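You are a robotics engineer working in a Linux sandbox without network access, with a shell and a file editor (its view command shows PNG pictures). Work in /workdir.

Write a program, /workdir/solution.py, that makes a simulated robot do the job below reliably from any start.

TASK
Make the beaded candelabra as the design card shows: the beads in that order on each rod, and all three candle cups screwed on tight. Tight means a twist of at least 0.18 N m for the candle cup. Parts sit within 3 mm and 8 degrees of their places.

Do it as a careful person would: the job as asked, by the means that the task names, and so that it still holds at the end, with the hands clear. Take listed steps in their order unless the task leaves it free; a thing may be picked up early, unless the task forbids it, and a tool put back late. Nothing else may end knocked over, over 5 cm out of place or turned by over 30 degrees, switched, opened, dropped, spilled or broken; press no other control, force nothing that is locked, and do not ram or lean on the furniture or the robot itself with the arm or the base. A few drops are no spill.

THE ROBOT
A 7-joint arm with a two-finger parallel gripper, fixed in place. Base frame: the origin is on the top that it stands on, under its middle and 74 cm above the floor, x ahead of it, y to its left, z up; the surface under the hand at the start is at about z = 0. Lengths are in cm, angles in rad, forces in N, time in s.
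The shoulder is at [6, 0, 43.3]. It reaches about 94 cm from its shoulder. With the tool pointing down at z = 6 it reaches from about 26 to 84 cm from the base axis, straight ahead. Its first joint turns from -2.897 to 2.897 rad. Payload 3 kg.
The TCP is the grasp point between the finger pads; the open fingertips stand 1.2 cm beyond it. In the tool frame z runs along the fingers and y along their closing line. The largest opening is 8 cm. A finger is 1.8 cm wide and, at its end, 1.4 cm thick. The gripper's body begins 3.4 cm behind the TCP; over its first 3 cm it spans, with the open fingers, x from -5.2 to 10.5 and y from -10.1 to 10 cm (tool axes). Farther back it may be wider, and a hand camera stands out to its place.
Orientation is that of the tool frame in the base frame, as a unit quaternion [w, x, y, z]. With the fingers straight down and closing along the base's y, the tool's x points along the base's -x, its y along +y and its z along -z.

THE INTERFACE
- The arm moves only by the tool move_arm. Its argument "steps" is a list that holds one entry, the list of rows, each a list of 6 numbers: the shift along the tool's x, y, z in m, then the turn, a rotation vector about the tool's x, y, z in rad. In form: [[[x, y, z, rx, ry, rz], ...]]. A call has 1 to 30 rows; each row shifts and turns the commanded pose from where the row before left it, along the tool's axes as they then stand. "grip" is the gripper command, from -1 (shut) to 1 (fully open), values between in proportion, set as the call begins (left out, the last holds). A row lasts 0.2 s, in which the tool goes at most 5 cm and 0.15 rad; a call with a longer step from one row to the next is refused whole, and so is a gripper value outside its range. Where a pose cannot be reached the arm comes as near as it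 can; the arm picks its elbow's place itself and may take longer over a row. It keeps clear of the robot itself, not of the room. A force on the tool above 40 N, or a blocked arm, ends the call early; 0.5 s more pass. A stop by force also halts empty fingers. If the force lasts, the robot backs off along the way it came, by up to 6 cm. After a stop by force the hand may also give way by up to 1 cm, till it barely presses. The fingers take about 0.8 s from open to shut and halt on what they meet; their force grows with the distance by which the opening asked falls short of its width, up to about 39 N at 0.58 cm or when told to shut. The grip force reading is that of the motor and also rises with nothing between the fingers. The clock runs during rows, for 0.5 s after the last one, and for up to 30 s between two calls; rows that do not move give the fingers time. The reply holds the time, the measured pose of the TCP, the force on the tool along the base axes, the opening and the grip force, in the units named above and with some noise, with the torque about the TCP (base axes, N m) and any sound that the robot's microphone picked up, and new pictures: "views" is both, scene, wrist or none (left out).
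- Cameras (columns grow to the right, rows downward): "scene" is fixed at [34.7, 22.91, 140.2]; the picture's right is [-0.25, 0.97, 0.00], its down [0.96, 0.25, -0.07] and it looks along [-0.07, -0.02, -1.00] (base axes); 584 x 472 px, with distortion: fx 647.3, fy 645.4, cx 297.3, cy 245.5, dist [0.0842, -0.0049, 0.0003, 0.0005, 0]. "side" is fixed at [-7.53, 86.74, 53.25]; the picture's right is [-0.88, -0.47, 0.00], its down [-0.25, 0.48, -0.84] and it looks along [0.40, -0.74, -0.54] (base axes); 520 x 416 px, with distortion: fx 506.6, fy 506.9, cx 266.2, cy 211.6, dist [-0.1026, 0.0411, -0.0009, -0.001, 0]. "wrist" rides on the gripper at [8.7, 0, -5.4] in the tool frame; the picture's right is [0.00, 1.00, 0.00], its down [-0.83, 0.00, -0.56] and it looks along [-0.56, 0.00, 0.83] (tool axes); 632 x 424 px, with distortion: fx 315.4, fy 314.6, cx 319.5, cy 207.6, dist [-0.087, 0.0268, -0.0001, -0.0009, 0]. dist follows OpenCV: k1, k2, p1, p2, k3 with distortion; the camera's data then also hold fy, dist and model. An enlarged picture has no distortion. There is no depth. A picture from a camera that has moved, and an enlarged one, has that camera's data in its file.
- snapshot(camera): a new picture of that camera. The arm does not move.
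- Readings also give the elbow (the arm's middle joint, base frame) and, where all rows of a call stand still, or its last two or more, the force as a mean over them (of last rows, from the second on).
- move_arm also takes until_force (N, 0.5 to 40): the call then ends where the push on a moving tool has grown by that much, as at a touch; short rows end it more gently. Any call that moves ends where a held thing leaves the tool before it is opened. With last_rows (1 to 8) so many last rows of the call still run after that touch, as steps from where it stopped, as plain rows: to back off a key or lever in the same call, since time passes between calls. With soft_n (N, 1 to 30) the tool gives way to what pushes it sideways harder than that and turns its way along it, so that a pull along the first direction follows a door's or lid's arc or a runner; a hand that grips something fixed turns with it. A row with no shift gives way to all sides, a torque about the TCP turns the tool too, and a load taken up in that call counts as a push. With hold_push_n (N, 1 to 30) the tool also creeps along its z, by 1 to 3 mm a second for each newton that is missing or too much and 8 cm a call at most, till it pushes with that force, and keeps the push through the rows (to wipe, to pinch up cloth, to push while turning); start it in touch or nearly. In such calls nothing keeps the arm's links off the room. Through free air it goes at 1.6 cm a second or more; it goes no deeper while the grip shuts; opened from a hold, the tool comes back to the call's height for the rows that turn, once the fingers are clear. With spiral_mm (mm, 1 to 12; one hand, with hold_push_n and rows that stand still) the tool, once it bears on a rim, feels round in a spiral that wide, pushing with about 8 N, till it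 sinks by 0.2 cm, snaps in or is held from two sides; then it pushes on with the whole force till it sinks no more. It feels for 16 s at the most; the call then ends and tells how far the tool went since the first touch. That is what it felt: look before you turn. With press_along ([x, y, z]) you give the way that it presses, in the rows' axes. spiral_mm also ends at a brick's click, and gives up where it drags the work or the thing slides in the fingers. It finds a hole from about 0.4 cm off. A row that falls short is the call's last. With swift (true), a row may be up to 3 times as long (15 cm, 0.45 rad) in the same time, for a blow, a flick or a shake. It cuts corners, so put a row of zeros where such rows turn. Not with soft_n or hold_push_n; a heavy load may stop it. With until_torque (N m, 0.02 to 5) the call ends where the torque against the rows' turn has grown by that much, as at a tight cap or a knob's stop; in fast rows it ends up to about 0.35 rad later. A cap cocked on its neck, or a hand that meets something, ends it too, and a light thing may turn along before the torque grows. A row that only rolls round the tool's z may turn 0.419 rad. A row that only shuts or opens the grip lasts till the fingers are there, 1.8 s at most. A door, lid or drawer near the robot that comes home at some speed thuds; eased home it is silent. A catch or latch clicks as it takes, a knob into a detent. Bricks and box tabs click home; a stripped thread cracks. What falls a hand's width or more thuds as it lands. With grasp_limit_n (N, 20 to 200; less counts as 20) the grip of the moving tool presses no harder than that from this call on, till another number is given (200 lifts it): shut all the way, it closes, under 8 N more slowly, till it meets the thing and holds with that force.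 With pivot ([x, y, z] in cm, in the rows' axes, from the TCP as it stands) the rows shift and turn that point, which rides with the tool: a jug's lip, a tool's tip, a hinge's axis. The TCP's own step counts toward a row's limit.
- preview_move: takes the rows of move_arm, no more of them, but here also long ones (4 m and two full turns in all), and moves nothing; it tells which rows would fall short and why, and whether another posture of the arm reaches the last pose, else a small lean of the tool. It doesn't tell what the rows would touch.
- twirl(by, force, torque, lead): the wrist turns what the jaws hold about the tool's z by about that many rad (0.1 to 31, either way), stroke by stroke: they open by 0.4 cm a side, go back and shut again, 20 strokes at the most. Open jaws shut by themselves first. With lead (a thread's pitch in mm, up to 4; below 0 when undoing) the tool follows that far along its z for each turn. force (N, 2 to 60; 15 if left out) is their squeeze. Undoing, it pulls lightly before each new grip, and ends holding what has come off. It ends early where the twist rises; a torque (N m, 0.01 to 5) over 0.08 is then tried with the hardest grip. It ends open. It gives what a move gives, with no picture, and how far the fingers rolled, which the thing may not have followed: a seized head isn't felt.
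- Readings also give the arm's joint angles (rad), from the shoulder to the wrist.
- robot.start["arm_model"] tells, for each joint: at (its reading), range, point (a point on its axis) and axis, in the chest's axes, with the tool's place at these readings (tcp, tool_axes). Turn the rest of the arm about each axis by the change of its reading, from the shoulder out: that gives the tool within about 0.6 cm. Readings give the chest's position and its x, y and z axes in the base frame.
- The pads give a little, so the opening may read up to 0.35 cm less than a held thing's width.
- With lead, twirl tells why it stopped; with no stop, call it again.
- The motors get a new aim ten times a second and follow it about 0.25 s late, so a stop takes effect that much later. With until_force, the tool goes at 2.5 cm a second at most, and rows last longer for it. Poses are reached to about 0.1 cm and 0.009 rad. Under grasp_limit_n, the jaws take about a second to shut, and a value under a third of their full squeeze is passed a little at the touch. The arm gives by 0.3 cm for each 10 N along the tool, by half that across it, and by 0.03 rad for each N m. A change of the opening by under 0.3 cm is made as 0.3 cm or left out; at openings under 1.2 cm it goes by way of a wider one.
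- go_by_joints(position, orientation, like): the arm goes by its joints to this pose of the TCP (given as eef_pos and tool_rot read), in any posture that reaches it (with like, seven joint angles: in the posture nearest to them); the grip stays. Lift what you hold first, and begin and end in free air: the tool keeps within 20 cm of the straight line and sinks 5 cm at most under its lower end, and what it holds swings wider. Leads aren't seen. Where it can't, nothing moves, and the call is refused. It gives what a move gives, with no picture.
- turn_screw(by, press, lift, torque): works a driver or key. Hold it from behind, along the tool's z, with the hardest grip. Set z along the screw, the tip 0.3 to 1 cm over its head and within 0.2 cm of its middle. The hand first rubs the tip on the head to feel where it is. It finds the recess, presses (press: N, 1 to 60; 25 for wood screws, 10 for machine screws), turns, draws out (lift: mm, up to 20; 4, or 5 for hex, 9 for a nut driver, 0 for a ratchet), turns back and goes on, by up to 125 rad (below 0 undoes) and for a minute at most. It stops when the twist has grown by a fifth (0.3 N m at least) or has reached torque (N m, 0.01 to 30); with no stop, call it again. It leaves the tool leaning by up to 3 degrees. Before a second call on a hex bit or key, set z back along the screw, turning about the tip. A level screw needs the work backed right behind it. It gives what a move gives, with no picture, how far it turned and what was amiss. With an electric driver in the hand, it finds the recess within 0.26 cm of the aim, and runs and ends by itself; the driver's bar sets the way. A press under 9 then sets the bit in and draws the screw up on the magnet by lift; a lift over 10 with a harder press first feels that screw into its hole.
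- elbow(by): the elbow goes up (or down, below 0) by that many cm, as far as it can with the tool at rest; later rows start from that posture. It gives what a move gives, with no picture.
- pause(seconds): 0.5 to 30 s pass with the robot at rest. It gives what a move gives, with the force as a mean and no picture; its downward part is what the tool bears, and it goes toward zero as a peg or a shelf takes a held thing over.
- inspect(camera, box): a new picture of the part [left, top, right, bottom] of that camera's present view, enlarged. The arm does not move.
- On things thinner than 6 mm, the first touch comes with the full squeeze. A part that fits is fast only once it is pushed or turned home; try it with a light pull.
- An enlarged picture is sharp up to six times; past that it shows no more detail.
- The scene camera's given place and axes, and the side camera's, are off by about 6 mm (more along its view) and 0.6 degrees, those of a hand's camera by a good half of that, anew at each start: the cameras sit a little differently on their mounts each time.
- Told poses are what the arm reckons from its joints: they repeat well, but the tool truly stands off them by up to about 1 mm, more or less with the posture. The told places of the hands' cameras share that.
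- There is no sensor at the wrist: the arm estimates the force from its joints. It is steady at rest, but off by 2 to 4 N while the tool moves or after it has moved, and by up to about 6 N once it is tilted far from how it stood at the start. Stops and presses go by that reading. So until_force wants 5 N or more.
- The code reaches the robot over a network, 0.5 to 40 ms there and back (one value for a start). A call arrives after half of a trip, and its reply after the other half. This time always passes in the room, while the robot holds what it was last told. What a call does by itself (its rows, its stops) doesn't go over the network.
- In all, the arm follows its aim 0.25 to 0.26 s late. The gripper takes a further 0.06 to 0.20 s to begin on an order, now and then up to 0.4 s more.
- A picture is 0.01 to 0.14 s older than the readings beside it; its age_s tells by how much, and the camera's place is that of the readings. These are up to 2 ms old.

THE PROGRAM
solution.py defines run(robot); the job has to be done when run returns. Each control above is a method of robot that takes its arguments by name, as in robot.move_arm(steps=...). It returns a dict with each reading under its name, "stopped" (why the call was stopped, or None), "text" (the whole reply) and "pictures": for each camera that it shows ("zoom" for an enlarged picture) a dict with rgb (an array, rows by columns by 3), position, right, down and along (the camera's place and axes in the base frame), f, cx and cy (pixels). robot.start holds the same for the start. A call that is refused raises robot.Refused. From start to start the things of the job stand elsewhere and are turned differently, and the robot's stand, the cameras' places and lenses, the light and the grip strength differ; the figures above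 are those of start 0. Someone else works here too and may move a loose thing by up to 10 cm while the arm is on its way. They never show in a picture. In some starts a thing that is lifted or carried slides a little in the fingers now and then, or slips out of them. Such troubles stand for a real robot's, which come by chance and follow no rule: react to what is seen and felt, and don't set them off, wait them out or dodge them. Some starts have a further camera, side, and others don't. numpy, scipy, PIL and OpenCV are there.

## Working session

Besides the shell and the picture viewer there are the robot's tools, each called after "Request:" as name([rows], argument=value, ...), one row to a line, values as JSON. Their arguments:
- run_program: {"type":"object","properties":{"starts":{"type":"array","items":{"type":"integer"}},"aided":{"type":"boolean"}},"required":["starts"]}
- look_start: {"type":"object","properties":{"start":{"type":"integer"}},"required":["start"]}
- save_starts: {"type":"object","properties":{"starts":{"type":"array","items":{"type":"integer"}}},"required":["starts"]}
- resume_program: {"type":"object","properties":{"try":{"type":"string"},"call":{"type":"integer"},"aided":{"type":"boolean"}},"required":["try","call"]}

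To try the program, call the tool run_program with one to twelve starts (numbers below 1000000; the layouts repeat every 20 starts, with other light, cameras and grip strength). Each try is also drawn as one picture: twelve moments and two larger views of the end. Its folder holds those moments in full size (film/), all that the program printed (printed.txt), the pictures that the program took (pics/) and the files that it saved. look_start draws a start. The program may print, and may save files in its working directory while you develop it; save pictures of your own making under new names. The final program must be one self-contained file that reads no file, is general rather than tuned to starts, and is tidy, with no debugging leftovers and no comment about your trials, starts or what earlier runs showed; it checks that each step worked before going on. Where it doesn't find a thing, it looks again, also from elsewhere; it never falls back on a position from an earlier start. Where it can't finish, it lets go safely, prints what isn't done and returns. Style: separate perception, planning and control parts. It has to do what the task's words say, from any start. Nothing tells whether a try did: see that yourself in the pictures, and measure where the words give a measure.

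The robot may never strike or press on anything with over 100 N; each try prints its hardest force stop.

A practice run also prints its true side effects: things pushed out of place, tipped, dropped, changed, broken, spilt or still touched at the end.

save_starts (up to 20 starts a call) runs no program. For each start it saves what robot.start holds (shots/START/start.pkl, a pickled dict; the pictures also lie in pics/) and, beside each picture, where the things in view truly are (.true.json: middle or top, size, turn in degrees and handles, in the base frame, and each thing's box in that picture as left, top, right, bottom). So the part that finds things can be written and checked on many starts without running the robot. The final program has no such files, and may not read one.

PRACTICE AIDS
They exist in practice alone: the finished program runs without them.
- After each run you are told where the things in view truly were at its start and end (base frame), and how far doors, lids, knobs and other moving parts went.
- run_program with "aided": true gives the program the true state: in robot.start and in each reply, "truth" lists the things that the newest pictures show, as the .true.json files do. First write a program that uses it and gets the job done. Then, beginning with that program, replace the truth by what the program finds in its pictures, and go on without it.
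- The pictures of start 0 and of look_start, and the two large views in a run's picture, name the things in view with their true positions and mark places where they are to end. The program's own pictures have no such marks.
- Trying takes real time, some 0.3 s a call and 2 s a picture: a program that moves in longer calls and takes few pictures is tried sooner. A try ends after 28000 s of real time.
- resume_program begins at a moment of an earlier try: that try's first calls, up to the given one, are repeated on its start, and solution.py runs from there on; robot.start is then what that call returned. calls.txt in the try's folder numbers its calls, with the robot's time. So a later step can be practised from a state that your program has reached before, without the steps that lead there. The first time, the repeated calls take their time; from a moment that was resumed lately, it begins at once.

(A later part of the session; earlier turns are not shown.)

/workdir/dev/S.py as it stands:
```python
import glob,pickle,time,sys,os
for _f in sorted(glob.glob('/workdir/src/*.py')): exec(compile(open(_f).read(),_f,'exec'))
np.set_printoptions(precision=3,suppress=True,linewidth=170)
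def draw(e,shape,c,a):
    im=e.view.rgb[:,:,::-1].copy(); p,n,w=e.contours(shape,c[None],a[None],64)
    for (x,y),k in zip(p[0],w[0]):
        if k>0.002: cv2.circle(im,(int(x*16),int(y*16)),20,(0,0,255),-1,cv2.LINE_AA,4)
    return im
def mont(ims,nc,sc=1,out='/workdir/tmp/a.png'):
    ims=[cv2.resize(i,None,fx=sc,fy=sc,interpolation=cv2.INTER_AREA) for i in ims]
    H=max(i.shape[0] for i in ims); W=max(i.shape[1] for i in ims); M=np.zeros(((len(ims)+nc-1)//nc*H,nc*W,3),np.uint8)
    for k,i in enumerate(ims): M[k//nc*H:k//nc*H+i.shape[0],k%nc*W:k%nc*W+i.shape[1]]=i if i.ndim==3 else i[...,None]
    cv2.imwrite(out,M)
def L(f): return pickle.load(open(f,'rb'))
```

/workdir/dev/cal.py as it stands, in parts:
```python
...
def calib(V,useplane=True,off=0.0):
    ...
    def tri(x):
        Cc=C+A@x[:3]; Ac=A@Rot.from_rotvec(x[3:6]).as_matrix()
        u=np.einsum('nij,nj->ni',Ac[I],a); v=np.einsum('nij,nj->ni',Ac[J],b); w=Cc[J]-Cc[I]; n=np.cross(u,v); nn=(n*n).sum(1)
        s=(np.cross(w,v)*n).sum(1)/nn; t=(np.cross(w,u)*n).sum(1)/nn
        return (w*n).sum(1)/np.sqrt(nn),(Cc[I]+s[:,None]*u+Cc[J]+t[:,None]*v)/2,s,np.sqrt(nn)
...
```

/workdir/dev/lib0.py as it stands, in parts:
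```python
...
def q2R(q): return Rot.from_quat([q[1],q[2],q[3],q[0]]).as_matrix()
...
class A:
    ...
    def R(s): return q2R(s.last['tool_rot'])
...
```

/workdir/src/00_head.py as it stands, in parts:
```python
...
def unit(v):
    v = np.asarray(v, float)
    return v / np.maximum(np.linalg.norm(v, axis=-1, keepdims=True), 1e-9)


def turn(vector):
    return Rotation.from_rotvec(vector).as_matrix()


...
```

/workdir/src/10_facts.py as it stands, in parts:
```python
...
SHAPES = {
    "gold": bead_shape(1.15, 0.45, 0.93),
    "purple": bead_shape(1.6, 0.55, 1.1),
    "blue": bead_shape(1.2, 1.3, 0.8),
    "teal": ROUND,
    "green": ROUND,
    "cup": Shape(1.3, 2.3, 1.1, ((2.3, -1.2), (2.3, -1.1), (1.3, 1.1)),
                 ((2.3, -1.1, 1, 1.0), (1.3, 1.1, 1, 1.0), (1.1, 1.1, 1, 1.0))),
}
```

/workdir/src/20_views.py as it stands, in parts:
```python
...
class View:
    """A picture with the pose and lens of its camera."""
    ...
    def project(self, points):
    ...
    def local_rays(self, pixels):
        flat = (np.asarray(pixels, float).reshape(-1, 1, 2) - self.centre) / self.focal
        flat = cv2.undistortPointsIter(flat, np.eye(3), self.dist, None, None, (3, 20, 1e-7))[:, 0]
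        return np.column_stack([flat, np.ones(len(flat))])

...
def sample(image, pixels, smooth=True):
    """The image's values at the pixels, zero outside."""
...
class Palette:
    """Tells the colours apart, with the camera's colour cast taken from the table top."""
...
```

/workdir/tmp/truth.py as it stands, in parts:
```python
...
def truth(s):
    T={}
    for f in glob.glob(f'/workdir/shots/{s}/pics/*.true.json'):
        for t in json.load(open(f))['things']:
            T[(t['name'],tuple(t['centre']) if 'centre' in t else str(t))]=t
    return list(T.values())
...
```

```bash
cd /workdir/dev; cat > t2.py <<'E'
from S import *
from lib0 import q2R
import itertools
B=[((-3.2,3.2),(-10.2,10.2),(-10.5,-3.4)),((-5.2,-3),(-1.5,1.5),(-9,-3.4)),((6.8,10.6),(-1.6,1.6),(-7.6,-3.4)),((3,8.5),(-1,1),(-11.5,-5.5)),((-5,5),(-5,5),(-27,-10.5)),((-1,1),(3,4.4),(-1,1.15)),((-1.05,1.05),(3,5.7),(-3.4,-1))]
ims=[]
for k in range(4):
    p=L(f'../runs/008_start4/hand{k}.pkl'); v=View(p); im=p['rgb'][:,:,::-1].copy(); R=q2R(p['tool_rot'])
    im=cv2.resize(im,None,fx=1.8,fy=1.8,interpolation=cv2.INTER_CUBIC)
    for b in B:
        C=np.array(list(itertools.product(*b))); U=(v.project(np.array(p['eef_pos'])+C@R.T)+.5)*1.8
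        for i in range(8):
            for j in range(i):
                if bin(i^j).count('1')==1: cv2.line(im,tuple(U[i].astype(int)),tuple(U[j].astype(int)),(0,255,0),1)
    ims.append(im[:620,100:800])
mont(ims,2)
E
python3 t2.py
```

```text
(no output)
```

View /workdir/tmp/a.png

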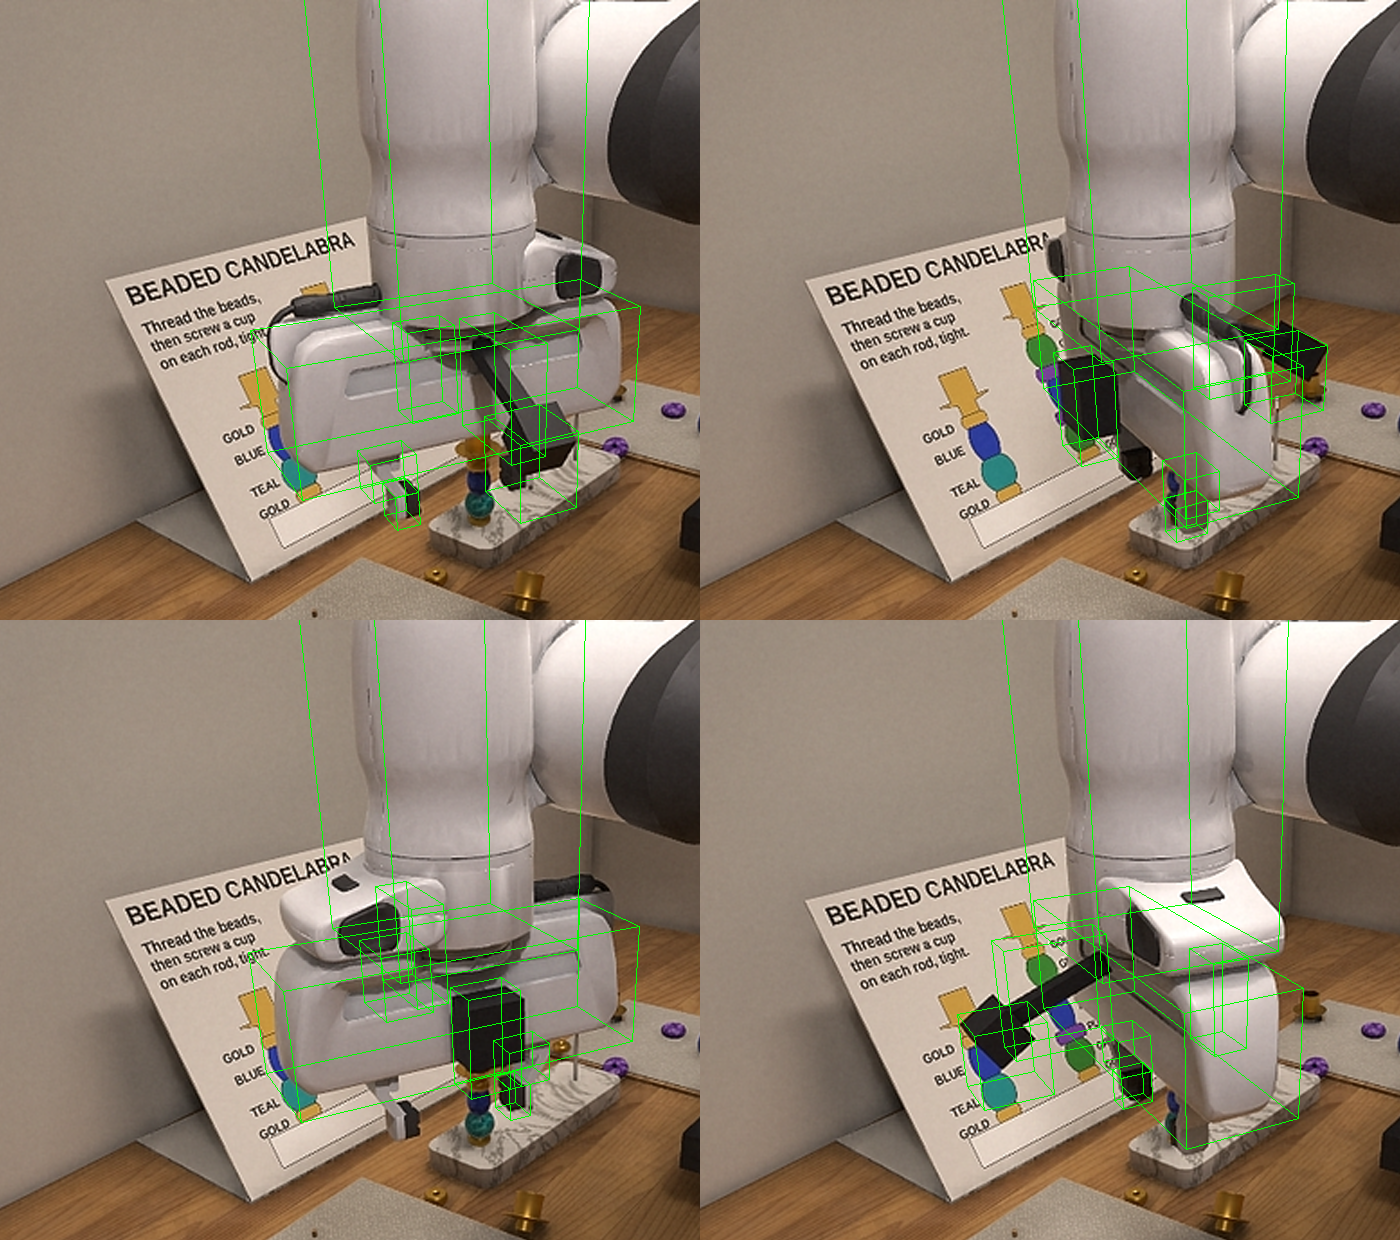

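```bash
cd /workdir/src; cat >> 10_facts.py <<'E'
BASE_SIZE, BASE_TOP = (25.0, 8.4), 2.6
MAT_SIZE, MAT_TOP = (20.4, 20.4), 0.8
ROD_PLACES, ROD_TIPS = (-8.5, 0.0, 8.5), (10.4, 15.1, 10.4)
THREAD_RADIUS, THREAD_LENGTH, THREAD_LEAD_MM = 0.245, 1.4, 1.0

OUTER_BEADS = ("gold", "teal", "blue", "gold")
MIDDLE_BEADS = ("gold", "green", "purple", "blue", "purple", "green", "gold")
DESIGN = (OUTER_BEADS, MIDDLE_BEADS, OUTER_BEADS)


@dataclass(eq=False)
class Part:
    kind: str
    centre: np.ndarray
    score: float = 1.0
    axis: np.ndarray = None     # known once the part has been seen from close by


@dataclass
class Slab:
    """A flat rectangular thing on the table: the base or a mat."""
    centre: np.ndarray
    yaw: float
    size: tuple
    top: float
    score: float = 0.0

    @property
    def along(self):
        return np.array([np.cos(self.yaw), np.sin(self.yaw)])

    def outside(self, xy):
        """How far points lie outside the outline; negative inside."""
        d = xy - self.centre
        lengthwise, sideways = d @ self.along, d @ [-self.along[1], self.along[0]]
        return np.maximum(np.abs(lengthwise) - self.size[0] / 2, np.abs(sideways) - self.size[1] / 2)

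E
cat > 25_survey.py <<'E'
CELL = 0.25
GRID_ORIGIN = np.array([-30.0, -75.0])
GRID = np.stack(np.meshgrid(np.arange(520), np.arange(620), indexing="ij"), -1) * CELL + GRID_ORIGIN


def cells(xy):
    """Points as (column, row) of the maps of the table."""
    return ((np.asarray(xy)[..., :2] - GRID_ORIGIN) / CELL)[..., ::-1]


def disc(radius):
    reach = int(radius / CELL + 1e-6)
    i, j = np.mgrid[-reach:reach + 1, -reach:reach + 1]
    return (np.hypot(i, j) * CELL <= radius + 1e-6).astype(np.uint8)


def clear_of_fingers(shape):
    """The part of a whole hand picture that the open fingers leave free."""
    mask = np.ones(shape[:2], np.uint8)
    left = np.array([[0, 424], [0, 365], [105, 315], [125, 275], [220, 275], [220, 390], [140, 424]])
    cv2.fillPoly(mask, [left, np.column_stack([640 - left[:, 0], left[:, 1]])], 0)
    return mask


def calibrate(pictures, palette):
    """The error of the hand camera's told pose, and the points in space that were matched.

    Matched rays have to meet, and those that end on wood have to meet on the table top.
    """
    views, features = [View(p) for p in pictures], []
    sift, matcher = cv2.SIFT_create(1500, contrastThreshold=0.015), cv2.BFMatcher()
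    for view in views:
        points, codes = sift.detectAndCompute(cv2.cvtColor(view.rgb, cv2.COLOR_RGB2GRAY),
                                              clear_of_fingers(view.rgb.shape))
        pixels = np.array([p.pt for p in points]).reshape(-1, 2)
        wood = sample(cv2.blur(palette.classes(view.rgb)["wood"], (5, 5)), pixels) > 0.8 if points else []
        features.append((view.local_rays(pixels) if points else [], codes, wood))
    pairs = [(i, j, features[i][0][m.queryIdx], features[j][0][m.trainIdx], features[i][2][m.queryIdx])
             for i in range(len(views)) for j in range(i)
             if min(len(features[i][0]), len(features[j][0])) > 10
             and np.linalg.norm(views[i].origin - views[j].origin) < 35
             for m, other in matcher.knnMatch(features[i][1], features[j][1], k=2)
             if m.distance < 0.7 * other.distance]
    origins, axes = np.array([v.origin for v in views]), np.array([v.axes for v in views])

    def meet(mount, first, second, ray_a, ray_b):
        places, frames = origins + axes @ mount[:3], axes @ turn(mount[3:])
        u = unit(np.einsum("nij,nj->ni", frames[first], ray_a))
        v = unit(np.einsum("nij,nj->ni", frames[second], ray_b))
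        baseline, normal = places[second] - places[first], np.cross(u, v)
        sine = np.linalg.norm(normal, axis=1) + 1e-9
        reach = np.sum(np.cross(baseline, v) * normal, 1) / sine ** 2
        return np.sum(baseline * normal, 1) / sine, places[first] + reach[:, None] * u, sine

    *matches, wood = map(np.array, zip(*pairs))
    miss, points, _ = meet(np.zeros(6), *matches)
    keep = (np.abs(miss) < 2.5) & (points[:, 2] > -3) & (points[:, 2] < 32)
    matches, wood = [m[keep] for m in matches], wood[keep]

    def errors(mount):
        miss, points, sine = meet(mount, *matches)
        return np.concatenate([miss, 0.7 * (points[:, 2] * sine)[wood], 0.1 * mount[:3], 5 * mount[3:]])

    mount = np.zeros(6)
    for tolerance in (0.3, 0.06):
        mount = least_squares(errors, mount, loss="cauchy", f_scale=tolerance, x_scale=[1] * 3 + [0.02] * 3).x
    miss, points, sine = meet(mount, *matches)
    return mount, points[(np.abs(miss) < 0.12) & (sine > 0.15)]


class Survey:
    """Whole hand pictures from several places, laid over each other on level planes."""

    def __init__(self, views, palette):
        self.views = views
        self.classes = [{k: (255 * c).astype(np.uint8) for k, c in palette.classes(v.rgb).items()} for v in views]
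        self.mask = clear_of_fingers(views[0].rgb.shape)

    def plane(self, view, height, stride=1):
        """Where the cells of a level plane fall in a picture, and whether they show in it."""
        coarse = GRID[::4, ::4] + (4 - stride) / 2 * CELL
        points = np.dstack([coarse, np.full(coarse.shape[:2], height)])
        ahead = view.depth(points) > 0.5 * np.linalg.norm(points - view.origin, axis=-1)
        pixels = np.where(ahead[..., None], view.project(points), -1e5).astype(np.float32)
        pixels = cv2.resize(pixels, None, fx=4 / stride, fy=4 / stride)
        return pixels, cv2.remap(self.mask, pixels, None, cv2.INTER_NEAREST)

    def mosaic(self, names, height):
        """For each colour its mean over the pictures, on the level plane of that height."""
        sums, count = {name: np.zeros(GRID.shape[:2], np.float32) for name in names}, 0.7
        for view, classes in zip(self.views, self.classes):
            pixels, shown = self.plane(view, height)
            weight = shown * (view.origin[2] ** 2 / (np.sum((GRID - view.origin[:2]) ** 2, -1)
                                                     + view.origin[2] ** 2)).astype(np.float32) ** 2
            count = count + 4 * weight
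            for name in names:
                sums[name] += cv2.remap(classes[name], pixels, None, cv2.INTER_LINEAR) * weight * (4 / 255)
        return {name: total / count for name, total in sums.items()}


def find_slabs(survey, size, top, count, taken=()):
    """Grey rectangles of a known size, by their inside against a band around them."""
    grey = survey.mosaic(["grey"], top)["grey"]
    small = cv2.resize(grey, None, fx=0.25, fy=0.25, interpolation=cv2.INTER_AREA)
    around = np.dstack(np.mgrid[-18:19, -18:19]).astype(float)
    yaws = np.arange(0, np.pi / 2 if size[0] == size[1] else np.pi, 0.06)
    scores = []
    for yaw in yaws:
        outside = Slab(np.zeros(2), yaw, size, top).outside(around)
        inner, band = outside < -0.3, (outside > 0.5) & (outside < 2.7)
        scores.append(cv2.filter2D(small, -1, (inner / inner.sum() - band / band.sum()).astype(np.float32)))
    best, turned, places, slabs = np.max(scores, 0), np.argmax(scores, 0), GRID[::4, ::4] + 1.5 * CELL, []
    for _ in range(count):
        for other in list(taken) + slabs:
            best[other.outside(places) < size[1] / 3] = -1
        at = np.unravel_index(np.argmax(best), best.shape)
        slabs.append(fit_slab(grey, Slab(places[at], yaws[turned[at]], size, top, best[at])))
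    return slabs


def fit_slab(grey, slab):
    """Moves a rectangle till its sides lie on the steps in the map."""
    t = np.linspace(-1, 1, 30)[:, None]
    half = np.array(slab.size) / 2
    sides = [(np.array(n), np.array(n[::-1])) for n in ((1, 0), (-1, 0), (0, 1), (0, -1))]
    edge = np.concatenate([n * half + t * s * (half - 1.8) for n, s in sides])
    normals = np.repeat([n for n, _ in sides], len(t), 0)
    pose, rng = np.append(slab.centre, slab.yaw), np.random.default_rng(0)
    for size in np.geomspace(0.7, 0.03, 14):
        trials = pose + rng.normal(0, size, (120, 3)) * [1, 1, 0.1]
        cos, sin = np.cos(trials[:, 2:]), np.sin(trials[:, 2:])
        inside, beyond = (sample(grey, cells(np.stack(
            [trials[:, :1] + cos * p[:, 0] - sin * p[:, 1], trials[:, 1:2] + sin * p[:, 0] + cos * p[:, 1]], -1)))
            for p in (edge + side * max(size, 0.3) * normals for side in (-1, 1)))
        pose = trials[np.argsort(-np.mean(inside - beyond, 1))[:8]].mean(0)
    return Slab(pose[:2], pose[2], slab.size, slab.top, slab.score)


def find_parts(survey, base, mats, card):
    """Round spots of a part's colour and size, best first. Weak ones may be something else."""
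    low = survey.mosaic(["gold", "purple"], 1.1)
    high = survey.mosaic(["blue", "teal", "green", "cup"], 1.8)
    raised = survey.mosaic(list(SHAPES), BASE_TOP + 1)
    on_base = base.outside(GRID) < -0.3
    barred = card.heights(GRID) > 0.3 if card else np.zeros(GRID.shape[:2], bool)
    for place in ROD_PLACES:
        barred |= np.linalg.norm(GRID - base.centre - place * base.along, axis=-1) < 1.8
    parts = []
    for kind, colour in {**low, **high}.items():
        shape = SHAPES[kind]
        radius = max(r for r, _ in shape.outline)
        ring = disc(radius + 1.3).astype(np.float32)
        spot = np.pad(disc(radius - 0.2), (len(ring) - len(disc(radius - 0.2))) // 2).astype(np.float32)
        ring -= np.pad(disc(radius + 0.55), (len(ring) - len(disc(radius + 0.55))) // 2)
        kernel = spot / spot.sum() - 1.6 * ring / ring.sum()
        score = np.where(on_base, cv2.filter2D(raised[kind], -1, kernel), cv2.filter2D(colour, -1, kernel))
        score[barred] = 0
        for at in zip(*np.nonzero((score > 0.13) & (score == cv2.dilate(score, disc(radius * 1.3))))):
            floor = max([s.top for s in [base, *mats] if s.outside(GRID[at]) < 0], default=0.0)
            parts.append(Part(kind, np.append(GRID[at], floor + shape.below), float(score[at])))
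    parts.sort(key=lambda p: -p.score)
    return [p for i, p in enumerate(parts) if not any(
        p.kind in ("gold", "cup") and q.kind in ("gold", "cup") and np.linalg.norm((p.centre - q.centre)[:2]) < 2
        for q in parts[:i])]


@dataclass
class Card:
    """The leaning design card: a point of its foot, its level axes, its slope and its extent."""
    foot: np.ndarray
    back: np.ndarray
    slope: float
    sides: tuple
    top: float

    def covers(self, xy):
        d = xy - self.foot
        sideways, depth = d @ [-self.back[1], self.back[0]], d @ self.back
        return (sideways > self.sides[0]) & (sideways < self.sides[1]) & (depth > -3) & (depth * self.slope < self.top)

    def heights(self, xy):
        return np.where(self.covers(xy), np.maximum((xy - self.foot) @ self.back * self.slope, 0), 0)


def find_card(points):
    """The sloping plane that holds most of the matched points above the parts."""
    points, rng, best = points[points[:, 2] > 3.5], np.random.default_rng(0), np.zeros(0, bool)
    for _ in range(300 if len(points) > 40 else 0):
        a, b, c = points[rng.choice(len(points), 3, replace=False)]
        normal = unit(np.cross(b - a, c - a))
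        near = np.abs((points - a) @ normal) < 0.3
        if 0.2 < abs(normal[2]) < 0.85 and near.sum() > best.sum():
            best = near
    if best.sum() < 40:
        return None
    points = points[best]
    middle = points.mean(0)
    normal = np.linalg.svd(points - middle, full_matrices=False)[2][2]
    back = unit(-normal[:2] * np.sign(normal[2]))
    slope = np.linalg.norm(normal[:2]) / abs(normal[2])
    sideways = (points - middle)[:, :2] @ [-back[1], back[0]]
    return Card(middle[:2] - back * middle[2] / slope, back, slope,
                tuple(np.percentile(sideways, [1, 99]) + [-4, 4]), np.percentile(points[:, 2], 99) + 2)


def map_clutter(survey, slabs, parts, card):
    """Heights of all that is neither table, slab nor part, carved out by the rays that reach those."""
    known = np.zeros(GRID.shape[:2], np.uint8)
    for slab in slabs:
        known[slab.outside(GRID) < 0.3] = 1
    grounds = []
    for view, classes in zip(survey.views, survey.classes):
        ground = (np.maximum(classes["wood"], classes["gold"]) > 127).astype(np.uint8)
        for slab in slabs:
            sideways = np.array([-slab.along[1], slab.along[0]])
            corners = np.array([[*(slab.centre + a * slab.along * slab.size[0] + b * sideways * slab.size[1]), z]
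                                for a in np.linspace(-0.5, 0.5, 5) for b in np.linspace(-0.5, 0.5, 5)
                                for z in (0, slab.top)])
            corners = corners[view.depth(corners) > 0.5 * np.linalg.norm(corners - view.origin, axis=1)]
            if len(corners):
                cv2.fillConvexPoly(ground, cv2.convexHull(np.rint(view.project(corners)).astype(np.int32)), 1)
        for part in parts:
            if view.depth(part.centre) > 10:
                cv2.circle(ground, tuple(int(v) for v in view.project(part.centre)),
                           int(1.25 * SHAPES[part.kind].radius * view.focal[0] / view.depth(part.centre)), 1, -1)
        grounds.append(cv2.morphologyEx(ground, cv2.MORPH_OPEN, np.ones((5, 5), np.uint8)))

    def solid(height):
        free = shown = 0
        for view, ground in zip(survey.views, grounds):
            pixels, inside = survey.plane(view, height, 2)
            free, shown = free + inside * cv2.remap(ground, pixels, None, cv2.INTER_NEAREST), shown + inside
        return (free < np.where(shown > 8, 2, 1)), shown

    footprint = cv2.morphologyEx(solid(0.3)[0].astype(np.uint8), cv2.MORPH_OPEN, np.ones((3, 3), np.uint8))
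    near = cv2.dilate(footprint, disc(1.0)) > 0
    heights, standing = np.where(footprint, 1.0, 0.0).astype(np.float32), footprint > 0
    for level in np.arange(1.0, 27.0):
        filled, shown = solid(level)
        standing = filled & near & (cv2.dilate(standing.astype(np.uint8), np.ones((3, 3), np.uint8)) > 0) \
            & (standing | (shown > 2) & (level < 13))
        heights[standing] = level + 1
    heights = cv2.resize(heights, None, fx=2, fy=2, interpolation=cv2.INTER_NEAREST)
    if card:
        heights = np.where(card.covers(GRID), np.minimum(heights, card.heights(GRID + 0.3 * card.back)), heights)
    return np.where(known, 0, heights).astype(np.float32)


E
sed -i 's/((2.3, -1.2), (2.3, -1.1), (1.3, 1.1))/((2.2, -1.2), (2.2, -1.1), (1.3, 1.1))/; s/((2.3, -1.1, 1, 1.0)/((2.2, -1.1, 1, 1.0)/' 10_facts.py
cd ../dev; cat > t3.py <<'E'
from S import *
sys.path.insert(0,'../tmp'); from truth import truth
from collections import Counter
NM={'gold':'spacer bead','purple':'disc bead','blue':'barrel bead','teal':'round bead','green':'round bead'}
def show_map(H,parts,slabs):
    im=cv2.applyColorMap((np.clip(H/27,0,1)**.7*255).astype(np.uint8),cv2.COLORMAP_VIRIDIS)
    for s in slabs: im[abs(s.outside(GRID))<.15]=255
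    for p in parts: cv2.circle(im,tuple(int(v) for v in cells(p.centre)),5,(0,0,255) if p.score>.35 else (255,255,255),1)
    return im
if __name__=='__main__':
  ims=[]
  for s in [0,2,4,8,13,15,17,6]:
    P=[v for v in L(f'../runs/004_start{s}/survey.pkl') if v['cam']=='wrist']; t=time.time()
    pal=Palette([p['rgb'] for p in P]); m,pts=calibrate(P,pal); t1=time.time()
    sv=Survey([View(p,m) for p in P],pal); mats=find_slabs(sv,MAT_SIZE,MAT_TOP,2); base,=find_slabs(sv,BASE_SIZE,BASE_TOP,1,mats)
    card=find_card(pts); parts=find_parts(sv,base,mats,card); t2=time.time(); H=map_clutter(sv,[base]+mats,[p for p in parts if p.score>.35],card)
    T=truth(s); tb=[t for t in T if 'base' in t['name']]
    print(s,'base',base.centre,round(np.degrees(base.yaw),1),round(base.score,2),(tb[0]['centre'][:2],tb[0]['yaw']%180) if tb else '','mats',[round(float(x.score),2) for x in mats],'card',round(card.slope,2),np.array(card.sides).round(),round(card.top),'t',np.round([t1-t,t2-t1,time.time()-t2],1))
    def err(p):
        d=[np.linalg.norm(np.array(t['centre'][:2])-p.centre[:2]) for t in T if t['name']==NM.get(p.kind)]
        return '' if not d or min(d)<.5 else '(%.1f)'%min(d)
    print('   ',' | '.join(k+' '+' '.join('%.2f%s'%(p.score,err(p)) for p in parts if p.kind==k) for k in SHAPES))
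    ims.append(show_map(H,parts,[base]+mats))
  mont(ims,4,.78)
E
python3 t3.py
```

```text
0 base [28.883 13.222] 70.3 0.9 ([29.0, 13.2], 71.0) mats [0.84, 0.79] card 1.74 [-19.  23.] 21 t [3.4 2.6 2. ]
    gold 0.97 0.96 0.95 0.94 0.81 0.81 0.32(24.1) 0.16(29.9) 0.16(20.2) 0.14(53.8) 0.14(37.3) 0.13(41.9) | purple 0.98 0.96 0.25(35.8) 0.23(23.8) 0.14(57.6) 0.14(28.7) | blue 0.95 0.88 0.83 | teal 0.96 0.95 0.30(18.7) 0.27(14.4) 0.21(30.4) 0.17(17.5) 0.15(17.3) | green 0.95 0.93 0.14(50.2) | cup 0.96 0.93 0.91 0.16 0.14
2 base [30.719 -3.539] 166.3 0.92 ([30.8, -3.6], 166.0) mats [0.81, 0.75] card 1.73 [-22.  20.] 21 t [3.3 2.7 1.9]
    gold 0.97 0.97 0.97 0.96 0.95 0.94 0.22(29.8) 0.20(41.9) | purple 0.98 0.89 0.24(27.1) 0.22(37.8) 0.13(31.5) | blue 0.91 0.91 0.70 | teal 0.95 0.81 0.33(23.1) 0.29(10.3) 0.22(22.0) 0.18(19.9) 0.17(10.0) | green 0.95 0.94 0.14(16.5) | cup 0.96 0.93 0.90 0.14 0.13
4 base [35.545 13.017] 87.2 0.92 ([35.6, 13.0], 87.0) mats [0.87, 0.81] card 1.73 [-20.  22.] 19 t [3.8 2.7 2. ]
    gold 0.97 0.97 0.97 0.93 0.83 0.78 0.32(25.2) 0.18(43.0) 0.16(28.4) 0.13(47.8) | purple 0.98 0.91 0.26(33.5) 0.24(22.0) 0.14(26.5) | blue 0.95 0.92 0.91 | teal 0.95 0.92 0.31(22.4) 0.29(9.7) 0.22(13.9) 0.18(18.7) 0.16(5.7) | green 0.95 0.94 | cup 0.96 0.94 0.91 0.16 0.16 0.16 0.13
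8 base [40.787  1.791] 37.5 0.93 ([40.8, 1.8], 38.0) mats [0.76, 0.72] card 1.73 [-18.  24.] 21 t [3.6 2.6 2.1]
    gold 0.96 0.95 0.95 0.95 0.93 0.85 0.14(24.8) 0.14(26.0) 0.13(38.8) | purple 0.95 0.94 0.27(21.1) 0.17(45.0) 0.14(30.2) | blue 0.95 0.94 0.88 | teal 0.97 0.64(0.6) 0.38(25.5) 0.31(22.0) 0.26(10.4) 0.23(30.0) 0.19(31.2) 0.14(26.5) | green 0.97 0.95 | cup 0.97 0.95 0.90
13 base [33.37  13.515] 89.4 0.93 ([33.5, 13.5], 90.0) mats [0.9, 0.81] card 1.73 [-21.  21.] 21 t [3.4 2.7 1.3]
    gold 0.98 0.98 0.97 0.97 0.95 0.93 0.34(30.2) 0.23(46.6) 0.20(25.1) 0.18(50.5) 0.17(36.9) 0.13(31.6) | purple 0.89 0.88 0.25(33.4) 0.24(22.4) 0.14(26.8) | blue 0.95 0.92 0.91 | teal 0.95 0.90 0.31(18.5) 0.28(15.0) 0.22(26.8) 0.17(18.1) 0.16(15.2) | green 0.96 0.89 0.13(21.6) | cup 0.93 0.92 0.91 0.23 0.18 0.16 0.15
15 base [25.224 14.666] 107.5 0.94 ([25.2, 14.7], 108.0) mats [0.8, 0.78] card 1.74 [-19.  23.] 20 t [1.9 1.3 1.1]
    gold 0.97 0.96 0.91 0.87 0.86 0.85 0.13(40.2) | purple 0.92 0.91 0.22(31.5) 0.18(44.7) | blue 0.95 0.95 0.93 | teal 0.95 0.94 0.37(29.2) 0.34(33.9) 0.26(19.2) 0.18(39.1) | green 0.96 0.94 | cup 0.94 0.92 0.92 0.24 0.18 0.15 0.15 0.13
17 base [42.054  0.374] 8.5 0.94  mats [0.79, 0.74] card 1.74 [-20.  21.] 15 t [2.2 1.5 1.1]
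    gold 0.97 0.95 0.94 0.93 0.86 0.68 0.22 0.19 0.19 0.17 0.16 0.16 0.14 0.13 | purple 0.97 0.95 0.29 0.21 | blue 0.95 0.95 0.92 0.23 0.14 0.13 | teal 0.97 0.78 0.37 0.30 0.24 0.22 0.20 0.15 | green 0.97 0.94 0.15 0.13 | cup 0.96 0.95 0.78 0.23
6 base [37.453 11.483] 90.5 0.9 ([37.5, 11.5], 91.0) mats [0.83, 0.77] card 1.75 [-19.  22.] 19 t [2.1 1.4 1.1]
    gold 0.98 0.97 0.94 0.92 0.92 0.90 0.33(29.3) 0.16(38.9) 0.14(28.9) | purple 0.98 0.92 0.25(31.6) 0.24(21.4) 0.14(13.1) 0.14(45.6) 0.14(25.4) | blue 0.91 0.90 0.85 | teal 0.96 0.85 0.31(17.4) 0.28(12.1) 0.22(26.7) 0.18(15.8) 0.14(15.2) | green 0.96 0.93 0.14(21.6) | cup 0.96 0.93 0.91 0.15
```

View /workdir/tmp/a.png

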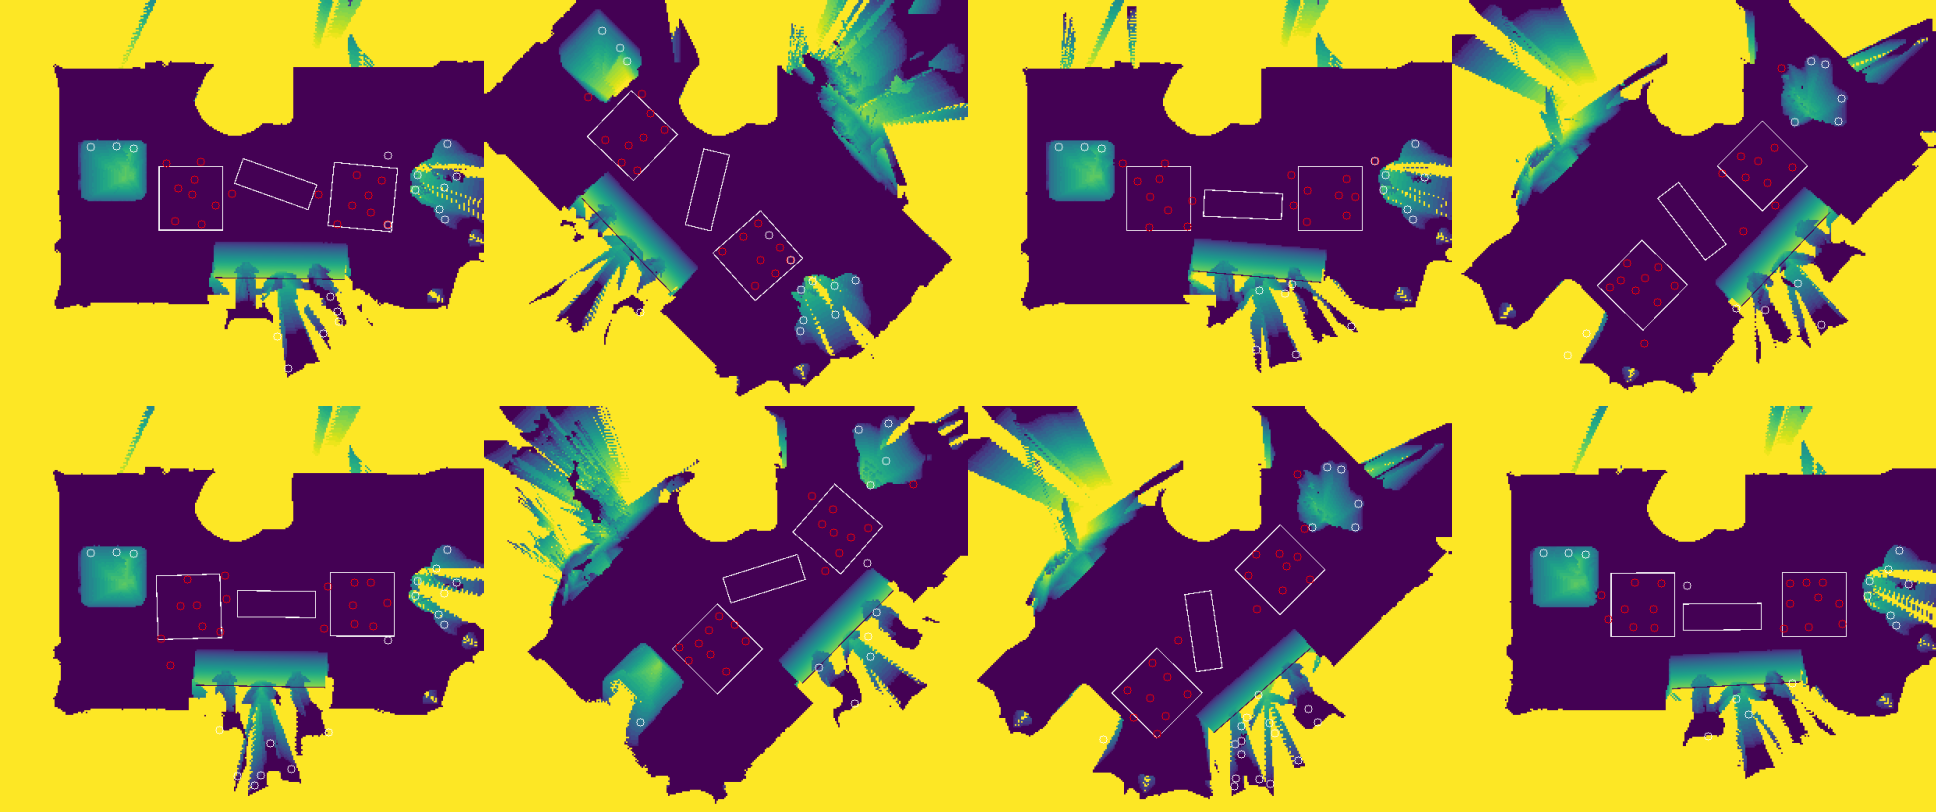

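```bash
cd /workdir; ls; ls src dev; wc -l src/*.py; cat src/00_head.py src/10_facts.py src/20_views.py
```

```text
dev
pics
runs
shots
solution.py
src
start0
tmp
dev:
S.py
cal.py
col.py
fchk.py
fchk2.py
geo.py
kin.py
lib0.py
lib1.py
m.py
mk.sh
mounts.pkl
ortho.py
sv.py
t1.py
t2.py
t3.py

src:
00_head.py
10_facts.py
20_views.py
25_survey.py
30_fit.py
   43 src/00_head.py
   70 src/10_facts.py
   86 src/20_views.py
  248 src/25_survey.py
  125 src/30_fit.py
  572 total
"""Builds the beaded candelabra: threads the beads on the three rods and screws the cups on.

Lengths are in cm and angles in rad, in the base frame unless a name says otherwise.
The file has four parts: the facts of the job, perception, planning and control.
"""
from dataclasses import dataclass

import cv2
import numpy as np
from scipy import ndimage
from scipy.optimize import least_squares
from scipy.spatial.transform import Rotation

UP = np.array([0.0, 0.0, 1.0])


def unit(v):
    v = np.asarray(v, float)
    return v / np.maximum(np.linalg.norm(v, axis=-1, keepdims=True), 1e-9)


def turn(vector):
    return Rotation.from_rotvec(vector).as_matrix()


def angle_between(a, b):
    return np.arccos(np.clip(np.sum(unit(a) * unit(b), -1), -1, 1))


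def across(axis):
    """Two unit vectors at right angles to the axis and to each other."""
    first = unit(np.cross(axis, [0.377, 0.924, 0.061]))
    return first, np.cross(axis, first)


def spread_directions(count):
    """Unit vectors spread evenly over the sphere, the upper half first."""
    i = np.arange(count)
    z = 1 - 2 * i / (count - 1)
    r = np.sqrt(1 - z * z)
    return np.column_stack([r * np.cos(2.39996 * i), r * np.sin(2.39996 * i), z])


# ======================================================================================
# The job: its parts and their sizes
# ======================================================================================

@dataclass(frozen=True)
class Shape:
    """A turned part. Heights run along its axis from its middle, where it is gripped."""
    radius: float       # where it is gripped
    below: float        # from the middle to the lower end
    above: float        # from the middle to the upper end
    outline: tuple      # (radius, height) points of its convex profile
    rings: tuple        # sharp circular edges: (radius, height, facing, weight)


def bead_shape(radius, half, flat):
    h = np.linspace(-half, half, 25)
    r = np.sqrt(radius ** 2 - (radius ** 2 - flat ** 2) * (h / half) ** 2)
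    edges = ((0.27, half - 0.08, 0.7), (0.37, half, 0.4), (flat, half, 0.5))
    rings = tuple((a, s * b, s, w) for s in (1, -1) for a, b, w in edges)
    return Shape(radius, half, half, tuple(zip(r, h)), rings)


ROUND = bead_shape(1.5, 1.25, 0.83)
SHAPES = {
    "gold": bead_shape(1.15, 0.45, 0.93),
    "purple": bead_shape(1.6, 0.55, 1.1),
    "blue": bead_shape(1.2, 1.3, 0.8),
    "teal": ROUND,
    "green": ROUND,
    "cup": Shape(1.3, 2.3, 1.1, ((2.2, -1.2), (2.2, -1.1), (1.3, 1.1)),
                 ((2.2, -1.1, 1, 1.0), (1.3, 1.1, 1, 1.0), (1.1, 1.1, 1, 1.0))),
}

BASE_SIZE, BASE_TOP = (25.0, 8.4), 2.6
MAT_SIZE, MAT_TOP = (20.4, 20.4), 0.8
ROD_PLACES, ROD_TIPS = (-8.5, 0.0, 8.5), (10.4, 15.1, 10.4)
THREAD_RADIUS, THREAD_LENGTH, THREAD_LEAD_MM = 0.245, 1.4, 1.0

OUTER_BEADS = ("gold", "teal", "blue", "gold")
MIDDLE_BEADS = ("gold", "green", "purple", "blue", "purple", "green", "gold")
DESIGN = (OUTER_BEADS, MIDDLE_BEADS, OUTER_BEADS)


@dataclass(eq=False)
class Part:
    kind: str
    centre: np.ndarray
    score: float = 1.0
    axis: np.ndarray = None     # known once the part has been seen from close by


@dataclass
class Slab:
    """A flat rectangular thing on the table: the base or a mat."""
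    centre: np.ndarray
    yaw: float
    size: tuple
    top: float
    score: float = 0.0

    @property
    def along(self):
        return np.array([np.cos(self.yaw), np.sin(self.yaw)])

    def outside(self, xy):
        """How far points lie outside the outline; negative inside."""
        d = xy - self.centre
        lengthwise, sideways = d @ self.along, d @ [-self.along[1], self.along[0]]
        return np.maximum(np.abs(lengthwise) - self.size[0] / 2, np.abs(sideways) - self.size[1] / 2)


# ======================================================================================
# Perception
# ======================================================================================

class View:
    """A picture with the pose and lens of its camera."""

    def __init__(self, picture, mount=np.zeros(6)):
        u, _, v = np.linalg.svd(np.column_stack([picture[k] for k in ("right", "down", "along")]))
        self.origin = np.asarray(picture["position"], float) + u @ v @ mount[:3]
        self.axes = u @ v @ turn(mount[3:])
        self.focal = np.array([picture["f"], picture.get("fy", picture["f"])], float)
        self.centre = np.array([picture["cx"], picture["cy"]], float)
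        self.dist = np.asarray(picture.get("dist", np.zeros(5)), float)
        self.rgb = np.ascontiguousarray(picture["rgb"])

    def depth(self, points):
        return (points - self.origin) @ self.axes[:, 2]

    def project(self, points):
        local = (points - self.origin) @ self.axes
        flat = local[..., :2] / np.maximum(local[..., 2:], 0.5)
        if self.dist.any():
            r2 = np.sum(flat * flat, -1, keepdims=True)
            x, y = flat[..., :1], flat[..., 1:]
            k1, k2, p1, p2 = self.dist[:4]
            flat = flat * (1 + k1 * r2 + k2 * r2 * r2) + np.concatenate(
                [2 * p1 * x * y + p2 * (r2 + 2 * x * x), p1 * (r2 + 2 * y * y) + 2 * p2 * x * y], -1)
        return flat * self.focal + self.centre

    def local_rays(self, pixels):
        flat = (np.asarray(pixels, float).reshape(-1, 1, 2) - self.centre) / self.focal
        flat = cv2.undistortPointsIter(flat, np.eye(3), self.dist, None, None, (3, 20, 1e-7))[:, 0]
        return np.column_stack([flat, np.ones(len(flat))])

    def rays(self, pixels):
        return unit(self.local_rays(pixels) @ self.axes.T)


def sample(image, pixels, smooth=True):
    """The image's values at the pixels, zero outside."""
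    flat = np.asarray(pixels, np.float32).reshape(-1, 2)
    rows = np.zeros((-(-len(flat) // 1024) * 1024, 2), np.float32)
    rows[:len(flat)] = flat
    values = cv2.remap(image, rows.reshape(-1, 1024, 2), None,
                       cv2.INTER_LINEAR if smooth else cv2.INTER_NEAREST)
    return values.reshape(len(rows), -1)[:len(flat)].reshape(pixels.shape[:-1] + image.shape[2:])


def chroma(rgb):
    """Logarithms of red over green and of green over blue, which shading leaves alone."""
    log = np.log(cv2.GaussianBlur(rgb.astype(np.float32), (0, 0), 0.7) + 4)
    return log[..., 0] - log[..., 1], log[..., 1] - log[..., 2]


def ramp(value, low, high):
    return np.clip((value - low) / (high - low), 0, 1)


class Palette:
    """Tells the colours apart, with the camera's colour cast taken from the table top."""

    def __init__(self, images):
        rg, gb = np.concatenate([np.reshape(chroma(im[::3, ::3]), (2, -1)) for im in images], 1)
        wood = (rg > 0.18) & (rg < 0.5) & (gb > 0.3) & (gb < 0.8)
        self.cast = np.median(rg[wood]) - 0.32, np.median(gb[wood]) - 0.47

    def classes(self, rgb):
        """For each colour, how surely each pixel has it, from 0 to 1."""
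        rg, gb = chroma(rgb)
        rg, gb = rg - 0.7 * self.cast[0], gb - 0.7 * self.cast[1]
        yellow = gb - 1.4 * rg
        gold = ramp(yellow, 0.14, 0.28) * ramp(rg, -0.16, -0.08)
        return {
            "gold": gold,
            "cup": gold,
            "green": ramp(-rg, 0.08, 0.2) * ramp(gb + 0.35 * rg, 0.0, 0.15),
            "teal": ramp(-rg, 0.12, 0.25) * ramp(-gb - 0.35 * rg, -0.1, 0.05) * ramp(gb, -0.28, -0.15),
            "blue": ramp(-gb, 0.2, 0.35) * ramp(-rg - 0.12 * gb, -0.05, 0.05),
            "purple": ramp(-gb, 0.08, 0.2) * ramp(rg + 0.2 * gb, 0.0, 0.1),
            "wood": ramp(rg, 0.2, 0.25) * ramp(gb, 0.27, 0.33) * ramp(-yellow, -0.28, -0.14),
            "grey": ramp(-np.hypot(rg - 0.1, gb - 0.11), -0.24, -0.15),
        }
```

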